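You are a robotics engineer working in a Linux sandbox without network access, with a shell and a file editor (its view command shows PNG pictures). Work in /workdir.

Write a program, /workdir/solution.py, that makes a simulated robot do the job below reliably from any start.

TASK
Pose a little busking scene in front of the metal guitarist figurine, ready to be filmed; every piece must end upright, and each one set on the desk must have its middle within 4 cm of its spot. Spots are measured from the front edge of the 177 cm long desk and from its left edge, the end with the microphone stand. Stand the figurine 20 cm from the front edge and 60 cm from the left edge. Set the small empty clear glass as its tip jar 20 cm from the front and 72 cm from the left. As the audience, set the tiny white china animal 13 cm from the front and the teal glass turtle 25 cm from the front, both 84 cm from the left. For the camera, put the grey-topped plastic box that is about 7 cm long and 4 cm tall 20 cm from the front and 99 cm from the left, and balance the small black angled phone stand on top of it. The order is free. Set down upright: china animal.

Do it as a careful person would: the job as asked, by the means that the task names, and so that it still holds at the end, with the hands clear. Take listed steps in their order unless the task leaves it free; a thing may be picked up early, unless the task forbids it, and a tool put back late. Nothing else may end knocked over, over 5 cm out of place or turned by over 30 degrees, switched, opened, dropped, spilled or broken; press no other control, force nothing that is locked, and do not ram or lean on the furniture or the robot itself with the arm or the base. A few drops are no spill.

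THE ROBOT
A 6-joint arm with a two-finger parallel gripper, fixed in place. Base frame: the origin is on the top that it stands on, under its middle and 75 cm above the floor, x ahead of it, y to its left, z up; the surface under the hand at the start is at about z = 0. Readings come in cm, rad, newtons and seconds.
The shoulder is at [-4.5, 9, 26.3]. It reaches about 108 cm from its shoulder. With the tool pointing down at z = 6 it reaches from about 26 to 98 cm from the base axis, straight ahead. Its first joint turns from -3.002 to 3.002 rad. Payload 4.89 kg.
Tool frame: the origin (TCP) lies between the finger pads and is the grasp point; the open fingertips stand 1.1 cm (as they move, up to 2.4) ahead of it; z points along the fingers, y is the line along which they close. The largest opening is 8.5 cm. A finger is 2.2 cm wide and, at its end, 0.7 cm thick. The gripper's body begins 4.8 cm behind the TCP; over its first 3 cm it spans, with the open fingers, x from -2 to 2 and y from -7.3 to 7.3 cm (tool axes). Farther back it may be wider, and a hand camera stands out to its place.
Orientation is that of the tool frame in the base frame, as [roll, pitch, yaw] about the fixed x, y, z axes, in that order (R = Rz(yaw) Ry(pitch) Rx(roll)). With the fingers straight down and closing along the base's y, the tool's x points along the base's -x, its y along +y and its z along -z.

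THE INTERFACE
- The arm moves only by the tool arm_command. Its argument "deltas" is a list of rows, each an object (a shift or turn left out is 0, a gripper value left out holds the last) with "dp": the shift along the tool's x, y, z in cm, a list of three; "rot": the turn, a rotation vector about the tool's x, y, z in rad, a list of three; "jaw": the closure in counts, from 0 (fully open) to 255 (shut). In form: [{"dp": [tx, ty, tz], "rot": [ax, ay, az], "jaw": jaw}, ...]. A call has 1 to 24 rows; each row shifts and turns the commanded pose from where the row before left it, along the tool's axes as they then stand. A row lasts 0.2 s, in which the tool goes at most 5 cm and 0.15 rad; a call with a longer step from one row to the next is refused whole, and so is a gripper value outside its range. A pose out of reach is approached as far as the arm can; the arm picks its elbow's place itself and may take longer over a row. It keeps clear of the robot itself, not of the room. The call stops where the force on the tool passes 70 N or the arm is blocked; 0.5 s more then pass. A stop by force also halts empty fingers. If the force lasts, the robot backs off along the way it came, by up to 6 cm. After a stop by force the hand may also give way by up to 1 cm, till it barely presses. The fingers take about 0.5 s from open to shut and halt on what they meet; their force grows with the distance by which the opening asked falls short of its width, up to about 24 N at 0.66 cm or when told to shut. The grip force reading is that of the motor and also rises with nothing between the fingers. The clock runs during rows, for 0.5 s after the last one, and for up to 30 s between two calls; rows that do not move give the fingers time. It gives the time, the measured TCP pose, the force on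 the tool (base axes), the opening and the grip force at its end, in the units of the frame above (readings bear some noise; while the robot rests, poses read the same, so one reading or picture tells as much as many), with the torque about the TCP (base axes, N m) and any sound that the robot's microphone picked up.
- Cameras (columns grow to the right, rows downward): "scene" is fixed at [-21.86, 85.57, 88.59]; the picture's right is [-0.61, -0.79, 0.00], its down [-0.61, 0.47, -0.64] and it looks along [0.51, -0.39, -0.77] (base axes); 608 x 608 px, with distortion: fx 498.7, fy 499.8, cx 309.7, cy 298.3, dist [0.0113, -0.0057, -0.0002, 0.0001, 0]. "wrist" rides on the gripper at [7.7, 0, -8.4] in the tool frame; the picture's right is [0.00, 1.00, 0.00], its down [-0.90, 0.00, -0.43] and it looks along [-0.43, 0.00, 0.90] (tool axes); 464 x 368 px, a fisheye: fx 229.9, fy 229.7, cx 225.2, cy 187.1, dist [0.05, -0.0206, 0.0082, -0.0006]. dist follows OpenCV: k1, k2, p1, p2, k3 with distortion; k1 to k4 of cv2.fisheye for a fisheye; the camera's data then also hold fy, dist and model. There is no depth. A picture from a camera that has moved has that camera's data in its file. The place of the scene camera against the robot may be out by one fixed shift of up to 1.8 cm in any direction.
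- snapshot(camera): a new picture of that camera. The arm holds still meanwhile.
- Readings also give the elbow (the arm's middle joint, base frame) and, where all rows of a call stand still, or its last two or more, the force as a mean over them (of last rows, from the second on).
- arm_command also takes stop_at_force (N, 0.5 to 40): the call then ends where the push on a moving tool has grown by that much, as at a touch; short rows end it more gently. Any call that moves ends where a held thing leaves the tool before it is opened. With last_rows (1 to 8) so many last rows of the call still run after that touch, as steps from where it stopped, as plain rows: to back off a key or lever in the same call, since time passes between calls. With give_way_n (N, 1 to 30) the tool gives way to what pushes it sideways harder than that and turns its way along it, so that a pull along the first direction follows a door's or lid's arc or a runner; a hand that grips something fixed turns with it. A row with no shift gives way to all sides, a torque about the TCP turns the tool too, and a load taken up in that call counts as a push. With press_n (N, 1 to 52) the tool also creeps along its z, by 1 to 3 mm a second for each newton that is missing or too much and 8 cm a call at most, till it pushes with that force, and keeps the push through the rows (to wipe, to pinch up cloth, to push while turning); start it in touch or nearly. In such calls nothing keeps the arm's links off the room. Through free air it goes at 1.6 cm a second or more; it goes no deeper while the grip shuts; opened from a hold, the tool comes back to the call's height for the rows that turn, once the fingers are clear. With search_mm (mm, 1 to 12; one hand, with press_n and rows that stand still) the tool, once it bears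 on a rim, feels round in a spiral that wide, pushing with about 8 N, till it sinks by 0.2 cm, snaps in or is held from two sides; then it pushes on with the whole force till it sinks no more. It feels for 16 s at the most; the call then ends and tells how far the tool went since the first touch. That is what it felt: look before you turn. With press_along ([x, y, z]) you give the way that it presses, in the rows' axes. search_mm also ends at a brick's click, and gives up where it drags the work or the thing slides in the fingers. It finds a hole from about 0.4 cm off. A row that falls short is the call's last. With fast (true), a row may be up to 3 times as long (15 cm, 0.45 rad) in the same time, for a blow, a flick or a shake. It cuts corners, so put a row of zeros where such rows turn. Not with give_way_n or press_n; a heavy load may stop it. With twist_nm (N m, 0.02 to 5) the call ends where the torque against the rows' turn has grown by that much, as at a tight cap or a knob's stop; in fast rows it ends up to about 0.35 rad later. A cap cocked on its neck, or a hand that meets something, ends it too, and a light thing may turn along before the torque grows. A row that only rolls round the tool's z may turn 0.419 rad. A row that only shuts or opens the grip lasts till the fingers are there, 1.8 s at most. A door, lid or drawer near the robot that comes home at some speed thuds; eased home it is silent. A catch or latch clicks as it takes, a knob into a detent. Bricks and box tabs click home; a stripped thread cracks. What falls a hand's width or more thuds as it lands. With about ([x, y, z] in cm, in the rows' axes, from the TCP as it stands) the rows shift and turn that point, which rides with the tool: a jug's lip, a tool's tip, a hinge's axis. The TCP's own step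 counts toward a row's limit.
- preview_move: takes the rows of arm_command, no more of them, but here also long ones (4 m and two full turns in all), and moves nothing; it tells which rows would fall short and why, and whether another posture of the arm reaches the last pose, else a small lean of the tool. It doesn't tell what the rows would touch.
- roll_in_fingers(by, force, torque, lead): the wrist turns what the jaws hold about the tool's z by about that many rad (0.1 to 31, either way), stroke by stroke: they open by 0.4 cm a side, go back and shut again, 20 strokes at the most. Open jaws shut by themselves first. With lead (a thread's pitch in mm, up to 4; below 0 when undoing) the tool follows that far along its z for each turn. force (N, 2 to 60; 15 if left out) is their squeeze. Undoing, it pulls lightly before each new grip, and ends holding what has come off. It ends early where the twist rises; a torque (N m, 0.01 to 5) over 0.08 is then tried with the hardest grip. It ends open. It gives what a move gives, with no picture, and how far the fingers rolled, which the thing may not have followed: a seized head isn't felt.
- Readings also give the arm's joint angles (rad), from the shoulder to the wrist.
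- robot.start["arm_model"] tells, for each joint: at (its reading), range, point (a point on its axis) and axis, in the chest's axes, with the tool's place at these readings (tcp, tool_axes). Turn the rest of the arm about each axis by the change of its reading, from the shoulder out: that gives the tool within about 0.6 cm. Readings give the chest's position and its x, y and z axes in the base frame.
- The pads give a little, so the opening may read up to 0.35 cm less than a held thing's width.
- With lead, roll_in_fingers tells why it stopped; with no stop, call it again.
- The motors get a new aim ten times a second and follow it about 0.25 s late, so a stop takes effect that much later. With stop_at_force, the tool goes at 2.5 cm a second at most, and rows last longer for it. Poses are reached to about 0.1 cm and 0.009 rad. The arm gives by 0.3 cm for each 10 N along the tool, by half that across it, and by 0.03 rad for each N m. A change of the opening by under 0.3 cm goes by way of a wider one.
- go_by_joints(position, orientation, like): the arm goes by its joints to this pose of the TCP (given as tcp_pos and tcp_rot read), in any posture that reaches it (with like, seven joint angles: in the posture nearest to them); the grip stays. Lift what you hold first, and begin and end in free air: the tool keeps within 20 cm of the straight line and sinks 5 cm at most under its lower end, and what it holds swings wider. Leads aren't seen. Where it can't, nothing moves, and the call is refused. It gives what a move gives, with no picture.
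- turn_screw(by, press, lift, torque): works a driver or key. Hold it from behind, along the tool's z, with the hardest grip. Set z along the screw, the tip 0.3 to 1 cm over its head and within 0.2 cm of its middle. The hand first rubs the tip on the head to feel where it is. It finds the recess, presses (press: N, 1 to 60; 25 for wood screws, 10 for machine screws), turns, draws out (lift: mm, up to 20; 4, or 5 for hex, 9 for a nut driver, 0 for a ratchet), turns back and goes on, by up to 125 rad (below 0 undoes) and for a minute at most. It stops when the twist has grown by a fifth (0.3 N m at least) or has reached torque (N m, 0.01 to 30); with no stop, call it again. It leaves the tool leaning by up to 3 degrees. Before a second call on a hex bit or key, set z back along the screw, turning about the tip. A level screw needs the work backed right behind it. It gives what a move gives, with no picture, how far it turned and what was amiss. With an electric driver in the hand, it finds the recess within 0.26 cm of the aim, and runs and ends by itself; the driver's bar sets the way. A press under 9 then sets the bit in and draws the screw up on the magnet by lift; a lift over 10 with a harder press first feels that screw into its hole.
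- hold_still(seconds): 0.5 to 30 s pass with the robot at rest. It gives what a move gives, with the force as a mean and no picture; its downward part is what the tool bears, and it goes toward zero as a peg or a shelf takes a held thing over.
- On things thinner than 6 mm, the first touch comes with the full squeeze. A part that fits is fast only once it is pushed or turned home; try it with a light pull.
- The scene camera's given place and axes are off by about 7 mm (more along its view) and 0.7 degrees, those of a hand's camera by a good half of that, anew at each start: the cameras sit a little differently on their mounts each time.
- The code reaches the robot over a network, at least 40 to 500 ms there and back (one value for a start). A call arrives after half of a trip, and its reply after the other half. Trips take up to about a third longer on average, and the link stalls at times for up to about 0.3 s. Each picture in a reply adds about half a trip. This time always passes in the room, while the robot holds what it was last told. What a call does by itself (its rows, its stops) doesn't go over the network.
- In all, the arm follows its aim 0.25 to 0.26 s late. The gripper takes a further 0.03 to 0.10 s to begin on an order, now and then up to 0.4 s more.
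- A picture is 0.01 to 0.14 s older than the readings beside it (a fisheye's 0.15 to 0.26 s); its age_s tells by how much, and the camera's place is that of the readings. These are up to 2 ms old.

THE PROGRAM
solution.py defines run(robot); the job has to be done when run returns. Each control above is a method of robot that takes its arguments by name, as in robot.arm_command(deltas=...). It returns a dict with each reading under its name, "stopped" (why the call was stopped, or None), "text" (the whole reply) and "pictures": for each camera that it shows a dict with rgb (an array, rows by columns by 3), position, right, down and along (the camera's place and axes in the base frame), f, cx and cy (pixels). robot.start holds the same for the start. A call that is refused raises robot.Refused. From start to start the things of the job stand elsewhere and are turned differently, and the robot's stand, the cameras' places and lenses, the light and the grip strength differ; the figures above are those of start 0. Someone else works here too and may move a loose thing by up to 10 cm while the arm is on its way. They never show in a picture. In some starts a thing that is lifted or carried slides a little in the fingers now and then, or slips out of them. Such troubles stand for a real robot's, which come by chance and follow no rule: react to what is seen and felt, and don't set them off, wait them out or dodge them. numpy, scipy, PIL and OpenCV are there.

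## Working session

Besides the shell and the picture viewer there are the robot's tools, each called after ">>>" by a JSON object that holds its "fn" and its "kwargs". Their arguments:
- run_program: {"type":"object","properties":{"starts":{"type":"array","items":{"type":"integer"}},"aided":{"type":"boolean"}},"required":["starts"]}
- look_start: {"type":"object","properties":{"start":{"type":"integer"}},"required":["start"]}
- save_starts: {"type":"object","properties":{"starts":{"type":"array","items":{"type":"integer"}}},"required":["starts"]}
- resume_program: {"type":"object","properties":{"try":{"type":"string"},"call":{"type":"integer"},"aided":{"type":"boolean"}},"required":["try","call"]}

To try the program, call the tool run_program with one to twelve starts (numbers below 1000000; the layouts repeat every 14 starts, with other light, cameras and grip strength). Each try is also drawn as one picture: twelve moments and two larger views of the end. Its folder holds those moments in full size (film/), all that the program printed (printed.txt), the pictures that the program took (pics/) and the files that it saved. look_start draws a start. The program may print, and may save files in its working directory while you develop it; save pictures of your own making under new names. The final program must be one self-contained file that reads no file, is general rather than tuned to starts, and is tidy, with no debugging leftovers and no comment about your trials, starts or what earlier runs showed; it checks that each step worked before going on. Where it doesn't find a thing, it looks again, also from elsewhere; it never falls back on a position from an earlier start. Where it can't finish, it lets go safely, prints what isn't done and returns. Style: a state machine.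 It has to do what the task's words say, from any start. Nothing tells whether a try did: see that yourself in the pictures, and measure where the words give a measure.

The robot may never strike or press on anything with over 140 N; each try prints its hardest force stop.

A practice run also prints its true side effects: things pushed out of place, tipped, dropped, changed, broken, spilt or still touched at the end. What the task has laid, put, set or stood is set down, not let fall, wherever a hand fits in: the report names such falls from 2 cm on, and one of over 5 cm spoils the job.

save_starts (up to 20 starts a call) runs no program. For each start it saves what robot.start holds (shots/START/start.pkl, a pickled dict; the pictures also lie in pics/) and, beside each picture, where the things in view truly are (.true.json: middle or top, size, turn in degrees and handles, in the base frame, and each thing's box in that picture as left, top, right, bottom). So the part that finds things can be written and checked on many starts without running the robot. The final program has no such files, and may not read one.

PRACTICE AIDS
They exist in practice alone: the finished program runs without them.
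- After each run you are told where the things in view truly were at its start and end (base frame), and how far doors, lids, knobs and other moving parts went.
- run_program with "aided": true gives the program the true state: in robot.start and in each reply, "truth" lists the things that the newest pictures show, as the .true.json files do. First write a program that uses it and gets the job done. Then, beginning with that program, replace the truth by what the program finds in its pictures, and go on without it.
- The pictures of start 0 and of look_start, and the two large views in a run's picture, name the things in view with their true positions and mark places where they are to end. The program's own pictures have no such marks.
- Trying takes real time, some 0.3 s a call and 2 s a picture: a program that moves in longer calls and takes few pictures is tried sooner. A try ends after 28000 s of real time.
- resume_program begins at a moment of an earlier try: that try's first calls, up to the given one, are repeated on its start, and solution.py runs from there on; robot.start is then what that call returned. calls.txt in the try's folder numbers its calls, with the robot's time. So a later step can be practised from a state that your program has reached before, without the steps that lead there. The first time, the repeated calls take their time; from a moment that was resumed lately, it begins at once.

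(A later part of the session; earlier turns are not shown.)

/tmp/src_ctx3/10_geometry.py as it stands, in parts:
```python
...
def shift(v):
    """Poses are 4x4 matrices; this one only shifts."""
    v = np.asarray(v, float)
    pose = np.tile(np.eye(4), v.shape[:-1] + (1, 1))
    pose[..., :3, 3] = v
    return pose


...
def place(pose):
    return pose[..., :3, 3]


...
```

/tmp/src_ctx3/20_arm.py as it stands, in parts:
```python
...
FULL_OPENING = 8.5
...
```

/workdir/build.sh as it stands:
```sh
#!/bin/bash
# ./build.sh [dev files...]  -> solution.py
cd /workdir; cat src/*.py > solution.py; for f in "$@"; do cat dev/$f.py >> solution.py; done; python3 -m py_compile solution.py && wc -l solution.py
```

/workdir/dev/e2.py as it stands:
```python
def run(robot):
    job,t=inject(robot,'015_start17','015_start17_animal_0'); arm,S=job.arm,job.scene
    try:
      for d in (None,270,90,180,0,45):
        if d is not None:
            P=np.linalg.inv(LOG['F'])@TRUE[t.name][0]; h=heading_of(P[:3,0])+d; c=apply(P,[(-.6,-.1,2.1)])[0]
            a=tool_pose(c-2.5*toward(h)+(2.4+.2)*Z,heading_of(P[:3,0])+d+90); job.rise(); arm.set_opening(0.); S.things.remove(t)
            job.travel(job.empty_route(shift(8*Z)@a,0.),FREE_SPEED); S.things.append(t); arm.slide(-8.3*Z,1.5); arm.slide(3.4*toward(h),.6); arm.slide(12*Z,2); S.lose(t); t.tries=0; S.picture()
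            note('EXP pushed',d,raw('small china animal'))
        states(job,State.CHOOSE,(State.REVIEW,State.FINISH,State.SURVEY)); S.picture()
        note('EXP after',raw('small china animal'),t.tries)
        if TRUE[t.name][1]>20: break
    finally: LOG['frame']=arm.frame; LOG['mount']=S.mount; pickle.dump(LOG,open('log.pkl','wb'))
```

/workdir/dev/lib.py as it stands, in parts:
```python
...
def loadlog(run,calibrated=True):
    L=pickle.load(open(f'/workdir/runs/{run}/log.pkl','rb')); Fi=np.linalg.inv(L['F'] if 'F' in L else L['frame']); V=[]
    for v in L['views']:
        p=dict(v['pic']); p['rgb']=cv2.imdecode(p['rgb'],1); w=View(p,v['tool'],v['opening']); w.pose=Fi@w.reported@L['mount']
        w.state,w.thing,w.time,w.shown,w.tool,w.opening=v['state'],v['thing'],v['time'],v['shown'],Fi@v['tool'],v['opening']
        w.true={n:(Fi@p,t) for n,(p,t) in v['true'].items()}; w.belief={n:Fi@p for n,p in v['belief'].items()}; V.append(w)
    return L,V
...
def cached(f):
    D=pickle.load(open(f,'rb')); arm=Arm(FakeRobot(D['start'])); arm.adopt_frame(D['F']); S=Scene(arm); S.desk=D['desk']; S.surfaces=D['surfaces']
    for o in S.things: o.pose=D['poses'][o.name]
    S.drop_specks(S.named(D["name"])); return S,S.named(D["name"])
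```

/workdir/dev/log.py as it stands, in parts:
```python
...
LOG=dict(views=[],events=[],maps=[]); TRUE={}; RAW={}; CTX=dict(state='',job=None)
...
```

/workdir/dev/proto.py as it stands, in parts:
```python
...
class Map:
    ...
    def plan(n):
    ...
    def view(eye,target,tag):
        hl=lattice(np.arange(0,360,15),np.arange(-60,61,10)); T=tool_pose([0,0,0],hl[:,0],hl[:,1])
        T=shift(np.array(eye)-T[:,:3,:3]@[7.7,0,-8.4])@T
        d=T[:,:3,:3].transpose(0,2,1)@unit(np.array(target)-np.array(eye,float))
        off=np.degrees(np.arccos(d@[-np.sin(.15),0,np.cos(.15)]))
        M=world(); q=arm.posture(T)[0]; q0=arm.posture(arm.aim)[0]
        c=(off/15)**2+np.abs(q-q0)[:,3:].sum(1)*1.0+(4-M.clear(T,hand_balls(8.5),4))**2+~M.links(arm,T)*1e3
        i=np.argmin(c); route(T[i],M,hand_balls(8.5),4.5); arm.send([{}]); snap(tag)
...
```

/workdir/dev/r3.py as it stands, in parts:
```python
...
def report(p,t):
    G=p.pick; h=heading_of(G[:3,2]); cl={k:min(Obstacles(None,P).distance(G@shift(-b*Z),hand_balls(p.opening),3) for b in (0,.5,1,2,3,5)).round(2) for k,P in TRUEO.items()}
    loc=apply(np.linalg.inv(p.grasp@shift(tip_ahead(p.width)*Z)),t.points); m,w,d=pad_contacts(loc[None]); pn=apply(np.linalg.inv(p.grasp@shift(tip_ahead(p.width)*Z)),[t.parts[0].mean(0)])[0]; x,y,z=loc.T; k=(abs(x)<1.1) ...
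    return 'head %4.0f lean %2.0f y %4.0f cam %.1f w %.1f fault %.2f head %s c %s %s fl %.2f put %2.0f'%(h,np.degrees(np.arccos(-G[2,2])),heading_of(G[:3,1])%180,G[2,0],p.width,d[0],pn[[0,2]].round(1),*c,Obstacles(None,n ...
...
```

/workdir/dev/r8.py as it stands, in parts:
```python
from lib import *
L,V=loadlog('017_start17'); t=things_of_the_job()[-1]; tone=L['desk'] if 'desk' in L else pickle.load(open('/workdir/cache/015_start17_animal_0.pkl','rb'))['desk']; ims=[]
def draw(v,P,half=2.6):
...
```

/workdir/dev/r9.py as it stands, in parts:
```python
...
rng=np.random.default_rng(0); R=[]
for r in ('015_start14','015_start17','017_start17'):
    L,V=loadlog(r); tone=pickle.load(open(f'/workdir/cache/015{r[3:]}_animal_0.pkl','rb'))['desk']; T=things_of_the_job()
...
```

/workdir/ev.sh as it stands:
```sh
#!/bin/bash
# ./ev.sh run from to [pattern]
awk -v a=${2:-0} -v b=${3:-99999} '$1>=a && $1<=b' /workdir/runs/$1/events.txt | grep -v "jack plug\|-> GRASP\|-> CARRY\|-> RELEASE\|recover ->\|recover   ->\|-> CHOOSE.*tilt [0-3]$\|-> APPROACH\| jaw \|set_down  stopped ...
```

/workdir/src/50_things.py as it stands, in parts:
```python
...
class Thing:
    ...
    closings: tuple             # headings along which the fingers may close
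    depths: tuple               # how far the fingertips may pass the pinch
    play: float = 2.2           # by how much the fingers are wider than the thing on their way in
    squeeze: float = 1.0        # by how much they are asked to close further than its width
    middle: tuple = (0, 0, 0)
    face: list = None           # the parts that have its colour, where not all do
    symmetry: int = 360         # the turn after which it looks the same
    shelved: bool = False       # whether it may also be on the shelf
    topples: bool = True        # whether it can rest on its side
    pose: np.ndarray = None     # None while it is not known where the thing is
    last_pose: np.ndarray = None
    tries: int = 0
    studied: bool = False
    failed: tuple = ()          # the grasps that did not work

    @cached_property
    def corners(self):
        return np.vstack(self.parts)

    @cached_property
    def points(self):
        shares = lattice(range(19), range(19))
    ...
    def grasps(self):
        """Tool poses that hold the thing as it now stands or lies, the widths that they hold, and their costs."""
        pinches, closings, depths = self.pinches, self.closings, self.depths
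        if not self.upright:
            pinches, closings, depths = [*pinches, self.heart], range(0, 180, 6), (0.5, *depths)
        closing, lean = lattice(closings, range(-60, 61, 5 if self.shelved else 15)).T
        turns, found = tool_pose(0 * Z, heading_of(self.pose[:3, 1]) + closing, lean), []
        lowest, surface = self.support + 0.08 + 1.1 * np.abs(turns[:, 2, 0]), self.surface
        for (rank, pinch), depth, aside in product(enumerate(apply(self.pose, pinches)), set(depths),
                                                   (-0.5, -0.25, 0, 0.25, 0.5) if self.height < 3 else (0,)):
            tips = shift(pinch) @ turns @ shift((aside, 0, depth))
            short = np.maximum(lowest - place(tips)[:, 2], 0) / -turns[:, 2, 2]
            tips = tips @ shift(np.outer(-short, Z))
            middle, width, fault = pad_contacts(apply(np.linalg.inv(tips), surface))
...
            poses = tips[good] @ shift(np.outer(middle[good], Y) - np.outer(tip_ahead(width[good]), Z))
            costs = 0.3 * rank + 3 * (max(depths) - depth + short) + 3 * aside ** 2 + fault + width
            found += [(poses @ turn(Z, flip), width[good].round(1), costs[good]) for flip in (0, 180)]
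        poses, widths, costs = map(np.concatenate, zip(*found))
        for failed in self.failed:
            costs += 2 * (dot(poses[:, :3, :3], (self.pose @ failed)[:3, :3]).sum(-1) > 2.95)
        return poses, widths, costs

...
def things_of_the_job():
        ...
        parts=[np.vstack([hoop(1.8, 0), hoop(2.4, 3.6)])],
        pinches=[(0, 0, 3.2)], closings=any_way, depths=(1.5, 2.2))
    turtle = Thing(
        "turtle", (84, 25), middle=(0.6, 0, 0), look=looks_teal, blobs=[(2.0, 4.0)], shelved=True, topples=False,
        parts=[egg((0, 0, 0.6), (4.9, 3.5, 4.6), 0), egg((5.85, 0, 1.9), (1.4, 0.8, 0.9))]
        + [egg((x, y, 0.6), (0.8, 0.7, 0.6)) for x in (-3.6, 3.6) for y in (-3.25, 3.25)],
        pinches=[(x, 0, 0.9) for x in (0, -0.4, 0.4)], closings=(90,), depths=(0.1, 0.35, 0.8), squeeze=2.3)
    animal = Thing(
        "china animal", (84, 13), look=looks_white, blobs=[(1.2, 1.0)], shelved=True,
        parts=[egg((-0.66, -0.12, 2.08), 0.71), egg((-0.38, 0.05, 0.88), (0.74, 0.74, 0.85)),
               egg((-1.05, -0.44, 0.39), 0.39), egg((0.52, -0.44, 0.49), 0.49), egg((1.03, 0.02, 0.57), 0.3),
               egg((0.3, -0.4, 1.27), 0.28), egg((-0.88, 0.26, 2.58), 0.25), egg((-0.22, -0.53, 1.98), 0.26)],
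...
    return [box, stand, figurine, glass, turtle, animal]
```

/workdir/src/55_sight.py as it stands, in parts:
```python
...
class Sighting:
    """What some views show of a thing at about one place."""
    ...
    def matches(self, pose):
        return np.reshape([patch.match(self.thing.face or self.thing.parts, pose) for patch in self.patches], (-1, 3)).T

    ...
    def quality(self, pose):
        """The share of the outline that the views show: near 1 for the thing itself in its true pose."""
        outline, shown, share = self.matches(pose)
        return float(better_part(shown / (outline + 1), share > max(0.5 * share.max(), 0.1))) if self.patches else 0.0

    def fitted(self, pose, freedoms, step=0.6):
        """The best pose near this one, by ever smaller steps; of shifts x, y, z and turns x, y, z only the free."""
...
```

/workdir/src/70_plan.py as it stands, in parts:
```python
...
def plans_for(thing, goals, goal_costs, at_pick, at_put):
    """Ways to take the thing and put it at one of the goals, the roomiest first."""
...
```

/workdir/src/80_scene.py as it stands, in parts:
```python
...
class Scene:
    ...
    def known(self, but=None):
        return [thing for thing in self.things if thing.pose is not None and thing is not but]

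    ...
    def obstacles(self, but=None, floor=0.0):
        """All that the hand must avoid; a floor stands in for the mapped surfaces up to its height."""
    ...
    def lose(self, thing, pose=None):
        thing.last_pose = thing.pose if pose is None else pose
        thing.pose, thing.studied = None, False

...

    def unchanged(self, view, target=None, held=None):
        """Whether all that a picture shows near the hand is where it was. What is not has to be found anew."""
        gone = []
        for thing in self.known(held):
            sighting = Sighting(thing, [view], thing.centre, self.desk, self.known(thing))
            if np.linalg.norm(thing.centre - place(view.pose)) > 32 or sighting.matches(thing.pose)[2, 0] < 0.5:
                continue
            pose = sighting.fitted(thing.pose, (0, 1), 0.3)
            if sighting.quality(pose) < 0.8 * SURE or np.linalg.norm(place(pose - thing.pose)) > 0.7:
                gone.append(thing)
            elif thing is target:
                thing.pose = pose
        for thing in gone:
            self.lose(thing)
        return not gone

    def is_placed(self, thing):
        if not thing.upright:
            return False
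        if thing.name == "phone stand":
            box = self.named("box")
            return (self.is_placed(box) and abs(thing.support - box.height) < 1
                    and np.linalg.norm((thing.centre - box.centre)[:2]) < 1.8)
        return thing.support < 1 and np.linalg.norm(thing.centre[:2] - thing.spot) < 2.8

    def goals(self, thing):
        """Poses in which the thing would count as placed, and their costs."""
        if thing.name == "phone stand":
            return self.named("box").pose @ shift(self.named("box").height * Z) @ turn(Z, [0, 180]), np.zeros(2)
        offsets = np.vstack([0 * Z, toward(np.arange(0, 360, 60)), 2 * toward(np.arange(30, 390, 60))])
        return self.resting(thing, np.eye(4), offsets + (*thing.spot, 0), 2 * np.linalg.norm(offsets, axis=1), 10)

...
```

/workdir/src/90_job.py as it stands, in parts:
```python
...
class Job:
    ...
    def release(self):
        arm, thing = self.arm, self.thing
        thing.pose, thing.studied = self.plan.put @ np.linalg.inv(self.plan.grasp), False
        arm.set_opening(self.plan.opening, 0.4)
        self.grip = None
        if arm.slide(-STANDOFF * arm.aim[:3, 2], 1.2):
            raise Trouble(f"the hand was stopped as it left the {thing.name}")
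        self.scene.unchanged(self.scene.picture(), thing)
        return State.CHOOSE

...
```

```bash
cd /workdir && python3 - <<'EOF'
p='src/50_things.py'; s=open(p).read()
s=s.replace("range(0, 180, 6), (0.5, *depths)","range(0, 180, 6), (0.55, *depths)")
s=s.replace("(-0.5, -0.25, 0, 0.25, 0.5) if self.height < 3 else (0,)","np.linspace(-0.66, 0.66, 7) if self.height < 3 else (0,)")
s=s.replace("good = np.isfinite(fault) & (width > 0.6) & (width < FULL_OPENING - 1)","good = np.isfinite(fault) & (depth - short > min(depths) - 0.17) & (width > 0.6) & (width < 7.5)")
s=s.replace("pinches=[(-0.56, -0.05, 1.9)], closings=range(0, 180, 6), depths=(0.5, 0.75, 1.0), play=0.9, squeeze=0.45)","pinches=[(-0.66, -0.12, 2.08)], closings=range(0, 180, 6), depths=(0.55, 0.8, 1.05), play=0.9, squeeze=0.45,\n        glimpse=0.13)")
s=s.replace('''    topples: bool = True        # whether it can rest on its side
''','''    topples: bool = True        # whether it can rest on its side
    glimpse: float = 0.33       # the share of its outline that must show in one passing look
''')
s=s.replace('''    studied: bool = False
''','''    alarms: int = 0             # how often a passing look has missed it
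    studied: bool = False
''')
open(p,'w').write(s)
p='src/80_scene.py'; s=open(p).read()
a=s.index("    def unchanged("); b=s.index("    def is_placed")
s=s[:a]+'''    def unchanged(self, view, target=None, held=None):
        """Whether all that a picture shows near the hand is where it was. What is not has to be found anew.

        Glare and shade can hide a thing from one picture, so only the first two misses of each thing count."""
        gone = []
        for thing in self.known(held):
            sighting = Sighting(thing, [view], thing.centre, self.desk, self.known(thing))
            if np.linalg.norm(thing.centre - place(view.pose)) > 32 or sighting.matches(thing.pose)[2, 0] < 0.5:
                continue
            pose = sighting.fitted(thing.pose, (0, 1), 0.3)
            if sighting.quality(pose) < thing.glimpse or np.linalg.norm(place(pose - thing.pose)) > 0.7:
                thing.alarms += 1
                gone += [thing] * (thing.alarms <= 2)
            elif thing is target and sighting.quality(pose) > 0.6:
                thing.pose = pose
        for thing in gone:
            self.lose(thing)
        return not gone

'''+s[b:]
open(p,'w').write(s)
p='src/90_job.py'; s=open(p).read()
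s=s.replace("thing.pose, thing.studied = self.plan.put @ np.linalg.inv(self.plan.grasp), False","thing.pose, thing.studied, thing.alarms = self.plan.put @ np.linalg.inv(self.plan.grasp), False, 0")
open(p,'w').write(s)
EOF
cd dev; cat > r10.py <<'EOF'
from r3 import *
L,V=loadlog('017_start17'); Ps=[V[int(np.argmin([abs(v.time-tm) for v in V]))].belief['china animal'] for tm in (527.8,811.5)]; del V
S,t=cached('/workdir/cache/015_start14_animal_28.pkl'); P=t.pose; Ps.append(shift((84,13,-t.support)-place(P)*[1,1,0])@P)
S,t=cached('/workdir/cache/013_start2_animal_6.pkl'); P=t.pose; Ps.append(shift((84,13,-t.support)-place(P)*[1,1,0])@P)
S,t=cached('/workdir/cache/015_start17_animal_0.pkl')
for P in Ps:
    t.pose=P; t0=time.time(); Q=list(plans_for(t,*S.goals(t),S.obstacles(t,t.support),S.obstacles(t))); print(P[2,:3],np.degrees(np.arccos(P[2,2])),len(Q),'%.0fs'%(time.time()-t0))
    for p in Q[::3]: print('  ',report(p,t)[:-30],'roll',p.put[2,1].round(2))
EOF
python3 r10.py; python3 r3.py animal | cut -c1-150
```

```text
[0.14 0.99 0.06] 86.76911221765492 8 18s
   head  107 lean 60 y   17 cam 0.9 w 1.4 fault 1.53 head [-0.4 -0.4] c [-0.7 -0.1] [-0.5 -0.3] fl 0.08 put 27 roll 0.08
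   head  107 lean 60 y   17 cam 0.9 w 1.4 fault 1.53 head [-0.4 -0.4] c [-0.7 -0.1] [-0.5 -0.3] fl 0.08 put 27 roll 0.08
   head  107 lean 60 y   17 cam 0.9 w 1.4 fault 1.53 head [-0.4 -0.4] c [-0.7 -0.1] [-0.5 -0.3] fl 0.08 put 27 roll 0.08
[-0.33 -0.89 -0.32] 108.94623494172212 8 15s
   head -124 lean 45 y  146 cam -0.7 w 1.9 fault 4.76 head [ 0.7 -0.4] c [-0.2 -0.1] [-1.  -0.2] fl 0.08 put 65 roll 0.18
   head -124 lean 45 y  146 cam -0.7 w 1.9 fault 4.76 head [ 0.7 -0.4] c [-0.2 -0.1] [-1.  -0.2] fl 0.08 put 65 roll 0.18
   head -124 lean 45 y  146 cam -0.7 w 1.9 fault 4.76 head [ 0.7 -0.4] c [-0.2 -0.1] [-1.  -0.2] fl 0.08 put 65 roll 0.18
[ 0.2  -0.9   0.39] 67.18536642303516 8 19s
   head   91 lean  5 y    1 cam 0.1 w 1.4 fault 1.13 head [-0.4 -1.1] c [-1.  -0.6] [-0.5 -1.1] fl 0.20 put 72 roll 0.11
   head   85 lean  5 y  175 cam 0.1 w 1.3 fault 1.16 head [-0.7 -1.1] c [-0.6 -1.1] [-0.8 -1.1] fl 0.21 put 72 roll 0.01
   head   91 lean  5 y    1 cam 0.1 w 1.4 fault 1.13 head [-0.4 -1.1] c [-1.  -0.6] [-0.5 -1.1] fl 0.20 put 72 roll 0.11
[ 0.16 -0.9  -0.4 ] 113.5108841265692 8 18s
   head   14 lean 45 y  104 cam -0.7 w 2.8 fault 2.72 head [ 0.7 -0.6] c [-0.9 -0. ] [-1.  -0.3] fl 0.08 put 69 roll 0.09
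   head   14 lean 45 y  104 cam -0.7 w 2.8 fault 2.72 head [ 0.7 -0.6] c [-0.9 -0. ] [-1.  -0.3] fl 0.08 put 69 roll 0.09
   head   20 lean 60 y  110 cam 0.9 w 2.1 fault 3.81 head [-0.7 -0.6] c [ 1.  -0.1] [ 0.9 -0.2] fl 0.17 put 55 roll -0.18
013_start0_animal_0.pkl [60.05 73.01 25.35] 8 6s
   head  155 lean 50 y   65 cam 0.8 w 1.7 fault 3.51 head [ 0.7 -0.8] c [-0.4 -0.1] [ 0.6 -0.7] fl 0.22 put 50 riser -0.15 mon 0.68 pipe 3.00
   head  149 lean 40 y   59 cam 0.6 w 1.6 fault 4.71 head [ 0.7 -0.5] c [-0.1 -0.1] [ 0.6 -0.5] fl 0.53 put 40 riser -0.12 mon 1.24 pipe 3.00
013_start2_animal_0.pkl [50.05 72.01 25.6 ] 8 13s
   head  116 lean 40 y   26 cam 0.6 w 1.5 fault 0.26 head [ 0.2 -0.8] c [ 0.3 -0.6] [ 0.1 -0.8] fl 0.62 put 40 riser 0.96 mon 3.00 pipe 0.16
   head  116 lean 40 y   26 cam 0.6 w 1.5 fault 0.26 head [ 0.2 -0.8] c [ 0.3 -0.6] [ 0.1 -0.8] fl 0.62 put 40 riser 0.96 mon 3.00 pipe 0.16
013_start2_animal_6.pkl [56.05 76.83 26.96] 3 9s
   head  110 lean 30 y   20 cam -0.5 w 2.7 fault 0.64 head [ 0.4 -0.3] c [ 0.5 -0.3] [ 0.2 -0.7] fl 0.19 put 30 riser 0.16 mon 0.68 pipe 2.12
013_start9_animal_0.pkl [60.04 72.87 25.46] 8 7s
   head  155 lean 55 y   65 cam 0.8 w 1.7 fault 3.57 head [ 0.4 -0.5] c [-0.5 -0. ] [ 0.4 -0.5] fl 0.50 put 55 riser -0.16 mon 1.12 pipe 3.00
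   head  155 lean 50 y   65 cam 0.8 w 1.6 fault 4.18 head [ 0.7 -0.6] c [-0.2 -0.1] [ 0.6 -0.5] fl 0.38 put 50 riser -0.03 mon 1.00 pipe 3.00
015_start14_animal_0.pkl [60.15 72.95 25.41] 8 6s
   head  155 lean 50 y   65 cam 0.8 w 1.6 fault 4.18 head [ 0.7 -0.6] c [-0.2 -0.1] [ 0.6 -0.5] fl 0.38 put 50 riser 0.10 mon 0.92 pipe 3.00
   head  155 lean 50 y   65 cam 0.8 w 1.6 fault 3.70 head [ 0.4 -0.6] c [-0.5 -0.1] [ 0.4 -0.5] fl 0.55 put 50 riser -0.01 mon 0.87 pipe 3.00
015_start14_animal_14.pkl [63.17 72.99 25.45] 8 11s
   head  121 lean 45 y   31 cam 0.7 w 1.8 fault 1.89 head [ 0.  -1.1] c [-0.9 -0.2] [-1. -0.] fl 0.56 put 45 riser 2.12 mon 3.00 pipe 3.00
   head  115 lean 50 y   25 cam 0.8 w 1.7 fault 2.33 head [ 0.  -1.1] c [-1.  -0.3] [-1. -0.] fl 0.56 put 50 riser 2.26 mon 3.00 pipe 3.00
015_start14_animal_28.pkl [62.28 72.68 25.93] 3 12s
   head   91 lean 20 y    1 cam -0.3 w 2.8 fault 0.01 head [-1.1 -0.5] c [ 0.5 -0.6] [ 0.6 -0.7] fl 0.08 put 20 riser 1.00 mon 1.99 pipe 3.00
015_start17_animal_0.pkl [60.13 72.92 25.45] 8 7s
   head  150 lean 40 y   60 cam 0.6 w 1.6 fault 3.36 head [ 0.4 -0.5] c [-0.3 -0.1] [ 0.4 -0.5] fl 0.67 put 40 riser -0.18 mon 1.16 pipe 3.00
   head  150 lean 45 y   60 cam 0.7 w 1.7 fault 3.57 head [ 0.4 -0.5] c [-0.5 -0.1] [ 0.4 -0.5] fl 0.60 put 45 riser -0.18 mon 1.41 pipe 3.00
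```

```bash
cd /workdir && grep -E " 72[0-9]\.[0-9] s" runs/017_start17/calls.txt; python3 - <<'EOF'
s=open('/workdir/dev/e2.py').read()
s=s.replace("(None,270,90,180,0,45):","(None,180,0,45,135,225):").replace("    try:\n","    S.lose(t,np.linalg.inv(LOG['F'])@shift([*RAW['small china animal']['centre'][:2],0])); arm.aim=arm.pose\n    try:\n",1)
open('/workdir/dev/e3.py','w').write(s)
EOF
./build.sh log inject e3
```

```text
337 722.5 s arm_command
338 724.9 s arm_command
339 727.9 s arm_command
340 728.1 s snapshot
1613 solution.py
```

>>> {"fn": "resume_program", "kwargs": {"try": "017_start17", "call": 340, "aided": true}}

```text
start 17: the program crashed; ended at 1454 s after 319 calls; force stops 0; side effects: none; picture: runs/018_start17/film.png
truly, at the start (base frame, cm): guitarist figurine middle [9.7, 65.8, 8.9], turned -172.0 degrees; desk front strip top [0.5, 50.0, 0.0], turned -90.0 degrees; small glass middle [9.6, 46.4, 1.8], turned -78.0 degrees; small china animal middle [59.0, 77.0, 26.7], turned -90.0 degrees; project box middle [18.5, 36.8, 2.1], turned -1.0 degrees; phone stand middle [19.8, 48.3, 3.3], turned -141.0 degrees; teal glass turtle middle [61.5, 53.8, 26.8], turned -78.0 degrees
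truly, at the end (base frame, cm): guitarist figurine middle [5.3, 76.3, 8.9], turned -164.0 degrees; desk front strip top [0.5, 50.0, 0.0], turned -90.0 degrees; small glass middle [5.9, 64.2, 1.8], turned -68.0 degrees; small china animal middle [-0.5, 52.9, 1.3], turned 164.0 degrees; project box middle [5.8, 37.4, 2.1], turned 20.0 degrees; phone stand middle [5.7, 37.3, 7.4], turned -160.0 degrees; teal glass turtle middle [11.3, 51.8, 2.6], turned -50.0 degrees; jack plug middle [21.1, 69.2, 0.5], turned -91.0 degrees; patch cable middle [25.7, 75.3, 0.3]; plush toy middle [23.2, 82.8, 2.1]; red wire middle [31.3, 56.2, 1.2]; left control key middle [31.5, 51.5, 2.5], slid to -0.0 (shut 0.0, open 0.4); system key middle [31.8, 49.1, 2.5], slid to -0.0 (shut 0.0, open 0.4); stubby screwdriver middle [20.0, 29.0, 1.7], turned 20.0 degrees; small speaker middle [33.3, 56.2, 0.8], turned -104.0 degrees; left alt key middle [32.0, 46.8, 2.5], slid to -0.0 (shut 0.0, open 0.4)
truly, parts that move: monitor power button slides from 0 (shut) to 2 (open) mm: -0 at the start, -0 to -0 on the way, -0 at the end; left control key slides from 0 (shut) to 4 (open) mm: -0 at the start, -0 to -0 on the way, -0 at the end; left shift key slides from 0 (shut) to 4 (open) mm: -0 at the start, -0 to -0 on the way, -0 at the end; caps lock key slides from 0 (shut) to 4 (open) mm: -0 at the start, -0 to -0 on the way, -0 at the end; system key slides from 0 (shut) to 4 (open) mm: -0 at the start, -0 to -0 on the way, -0 at the end; left alt key slides from 0 (shut) to 4 (open) mm: -0 at the start, -0 to -0 on the way, -0 at the end; z key slides from 0 (shut) to 4 (open) mm: -0 at the start, -0 to -0 on the way, -0 at the end; x key slides from 0 (shut) to 4 (open) mm: -0 at the start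, -0 to -0 on the way, -0 at the end
something near the china animal is no longer where it was
something near the china animal is no longer where it was
Traceback (most recent call last):
  File "solution.py", line 1608, in run
    job.travel(job.empty_route(shift(8*Z)@a,0.),FREE_SPEED); S.things.append(t); arm.slide(-8.3*Z,1.5); arm.slide(3.4*toward(h),.6); arm.slide(12*Z,2); S.lose(t); t.tries=0; S.picture()
    ~~~~~~~~~~^^^^^^^^^^^^^^^^^^^^^^^^^^^^^^^^^^^^^^^^^^^^^
  File "solution.py", line 1185, in travel
    for poses in legs:
                 ^^^^
TypeError: 'NoneType' object is not iterable
```

```bash
cd /workdir && ./ev.sh 018_start17 0 9999 "EXP|TROUBLE|plan|LIFT|SET_DOWN|False|preview|TRUE-M" | head -70
```

```text
 810.4 35 reach plan pick [86.38 10.63 2.5] z [-0.55 0.53 -0.64] x [-0.46 0.45 0.77] put [82.68 13.99 3.42] z [0.35 -0.53 -0.78]
 817.0 35 grasp TRUE-MOVED animal [85.2 12.4 -0.2] [84.5 12.7 -0.4] tilt 97
 818.6 35 grasp TRUE-MOVED animal [84.5 12.7 -0.4] [82.9 13. -0.2] tilt 90
 824.7 35 grasp TROUBLE the fingers did not close on the animal as they should
 900.4 60 reach plan pick [84.04 13.06 2.73] z [-0.42 -0.06 -0.91] x [0.9 0.13 -0.42] put [82.7 11.91 2.42] z [0.7 0.59 -0.4]
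 914.8 60 grasp TROUBLE the fingers did not close on the animal as they should
 987.3 84 reach plan pick [83.69 13.5 2.73] z [-0.22 -0.14 -0.97] x [0.81 0.53 -0.26] put [84.43 11.33 2.84] z [-0.05 0.96 -0.28]
 994.0 84 grasp TRUE-MOVED animal [82.3 13. -0.2] [81.9 12.6 -0.2] tilt 90
 996.3 84 grasp -> LIFT animal open 1.39 at [0.07 -0.03 0.23] tilt 93
1001.4 84 lift TROUBLE the animal did not come up with the hand
1077.8 112 reach plan pick [83.36 13.32 2.76] z [-0.37 -0.33 -0.87] x [0.65 0.57 -0.5] put [84.7 11.22 2.9] z [-0.05 0.87 -0.49]
1081.5 112 approach check False glass 0.58/1.27, turtl 0.79/0.30, 0.58/0.08
1134.0 138 reach plan pick [83.32 13.39 2.76] z [-0.37 -0.33 -0.87] x [0.65 0.57 -0.5] put [84.7 11.22 2.9] z [-0.05 0.87 -0.49]
1137.8 138 approach check False glass 0.58/1.33, turtl 0.80/0.27, 0.59/0.08
1188.6 163 reach plan pick [83.32 13.32 2.76] z [-0.37 -0.33 -0.87] x [0.65 0.57 -0.5] put [84.7 11.22 2.9] z [-0.05 0.87 -0.49]
1195.3 163 grasp TRUE-MOVED animal [81.8 12.7 -0.2] [81.6 12.3 -0.2] tilt 91
1197.2 163 grasp -> LIFT animal open 1.45 at [-0.01 0.1 0.04] tilt 91
1202.1 163 lift TROUBLE the animal did not come up with the hand
1287.0 200 reach plan pick [83.04 13.29 2.74] z [-0.17 -0.19 -0.97] x [0.65 0.72 -0.26] put [84.97 11.41 3.05] z [-0.14 0.95 -0.27]
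1295.3 200 grasp -> LIFT animal open 1.95 at [0.01 -0.02 -0.09] tilt 90
1307.8 201 carry -> SET_DOWN animal open 1.95 at [0.49 -2.99 0.89] tilt 2
1317.1 201 choose EXP after (([84.1, 13.2, 1.3]), 101.0, 3) 7
1329.0 201 choose TRUE-MOVED animal [84.1 13.2 -0.1] [86.4 12.4 -0.8] tilt 83
1334.5 201 choose EXP pushed 180 (([86.5, 12.4, 1.]), 137.0, 83)
1420.2 235 reach plan pick [87.95 12. 2.69] z [-0.15 0.08 -0.98] x [0.87 -0.47 -0.17] put [82.71 12.37 3.07] z [0.62 0.73 -0.29]
1429.2 235 grasp -> LIFT animal open 1.58 at [-0.1 0.01 0.19] tilt 87
1442.7 236 carry -> SET_DOWN animal open 1.47 at [-1.88 -2.37 0.87] tilt 3
1451.8 236 choose EXP after (([84.1, 13.5, 1.3]), 164.0, 3) 1
```

```bash
cd /workdir; ls; wc -l src/*.py
```

```text
__pycache__
bak
build.sh
cache
dev
ev.sh
pics
runs
shots
solution.py
src
start0
tr.py
   21 src/00_head.py
   73 src/10_geometry.py
  172 src/20_arm.py
   98 src/30_camera.py
   57 src/40_stereo.py
   42 src/45_desk.py
  215 src/50_things.py
  139 src/55_sight.py
  155 src/70_plan.py
  159 src/80_scene.py
  364 src/90_job.py
 1495 total
```

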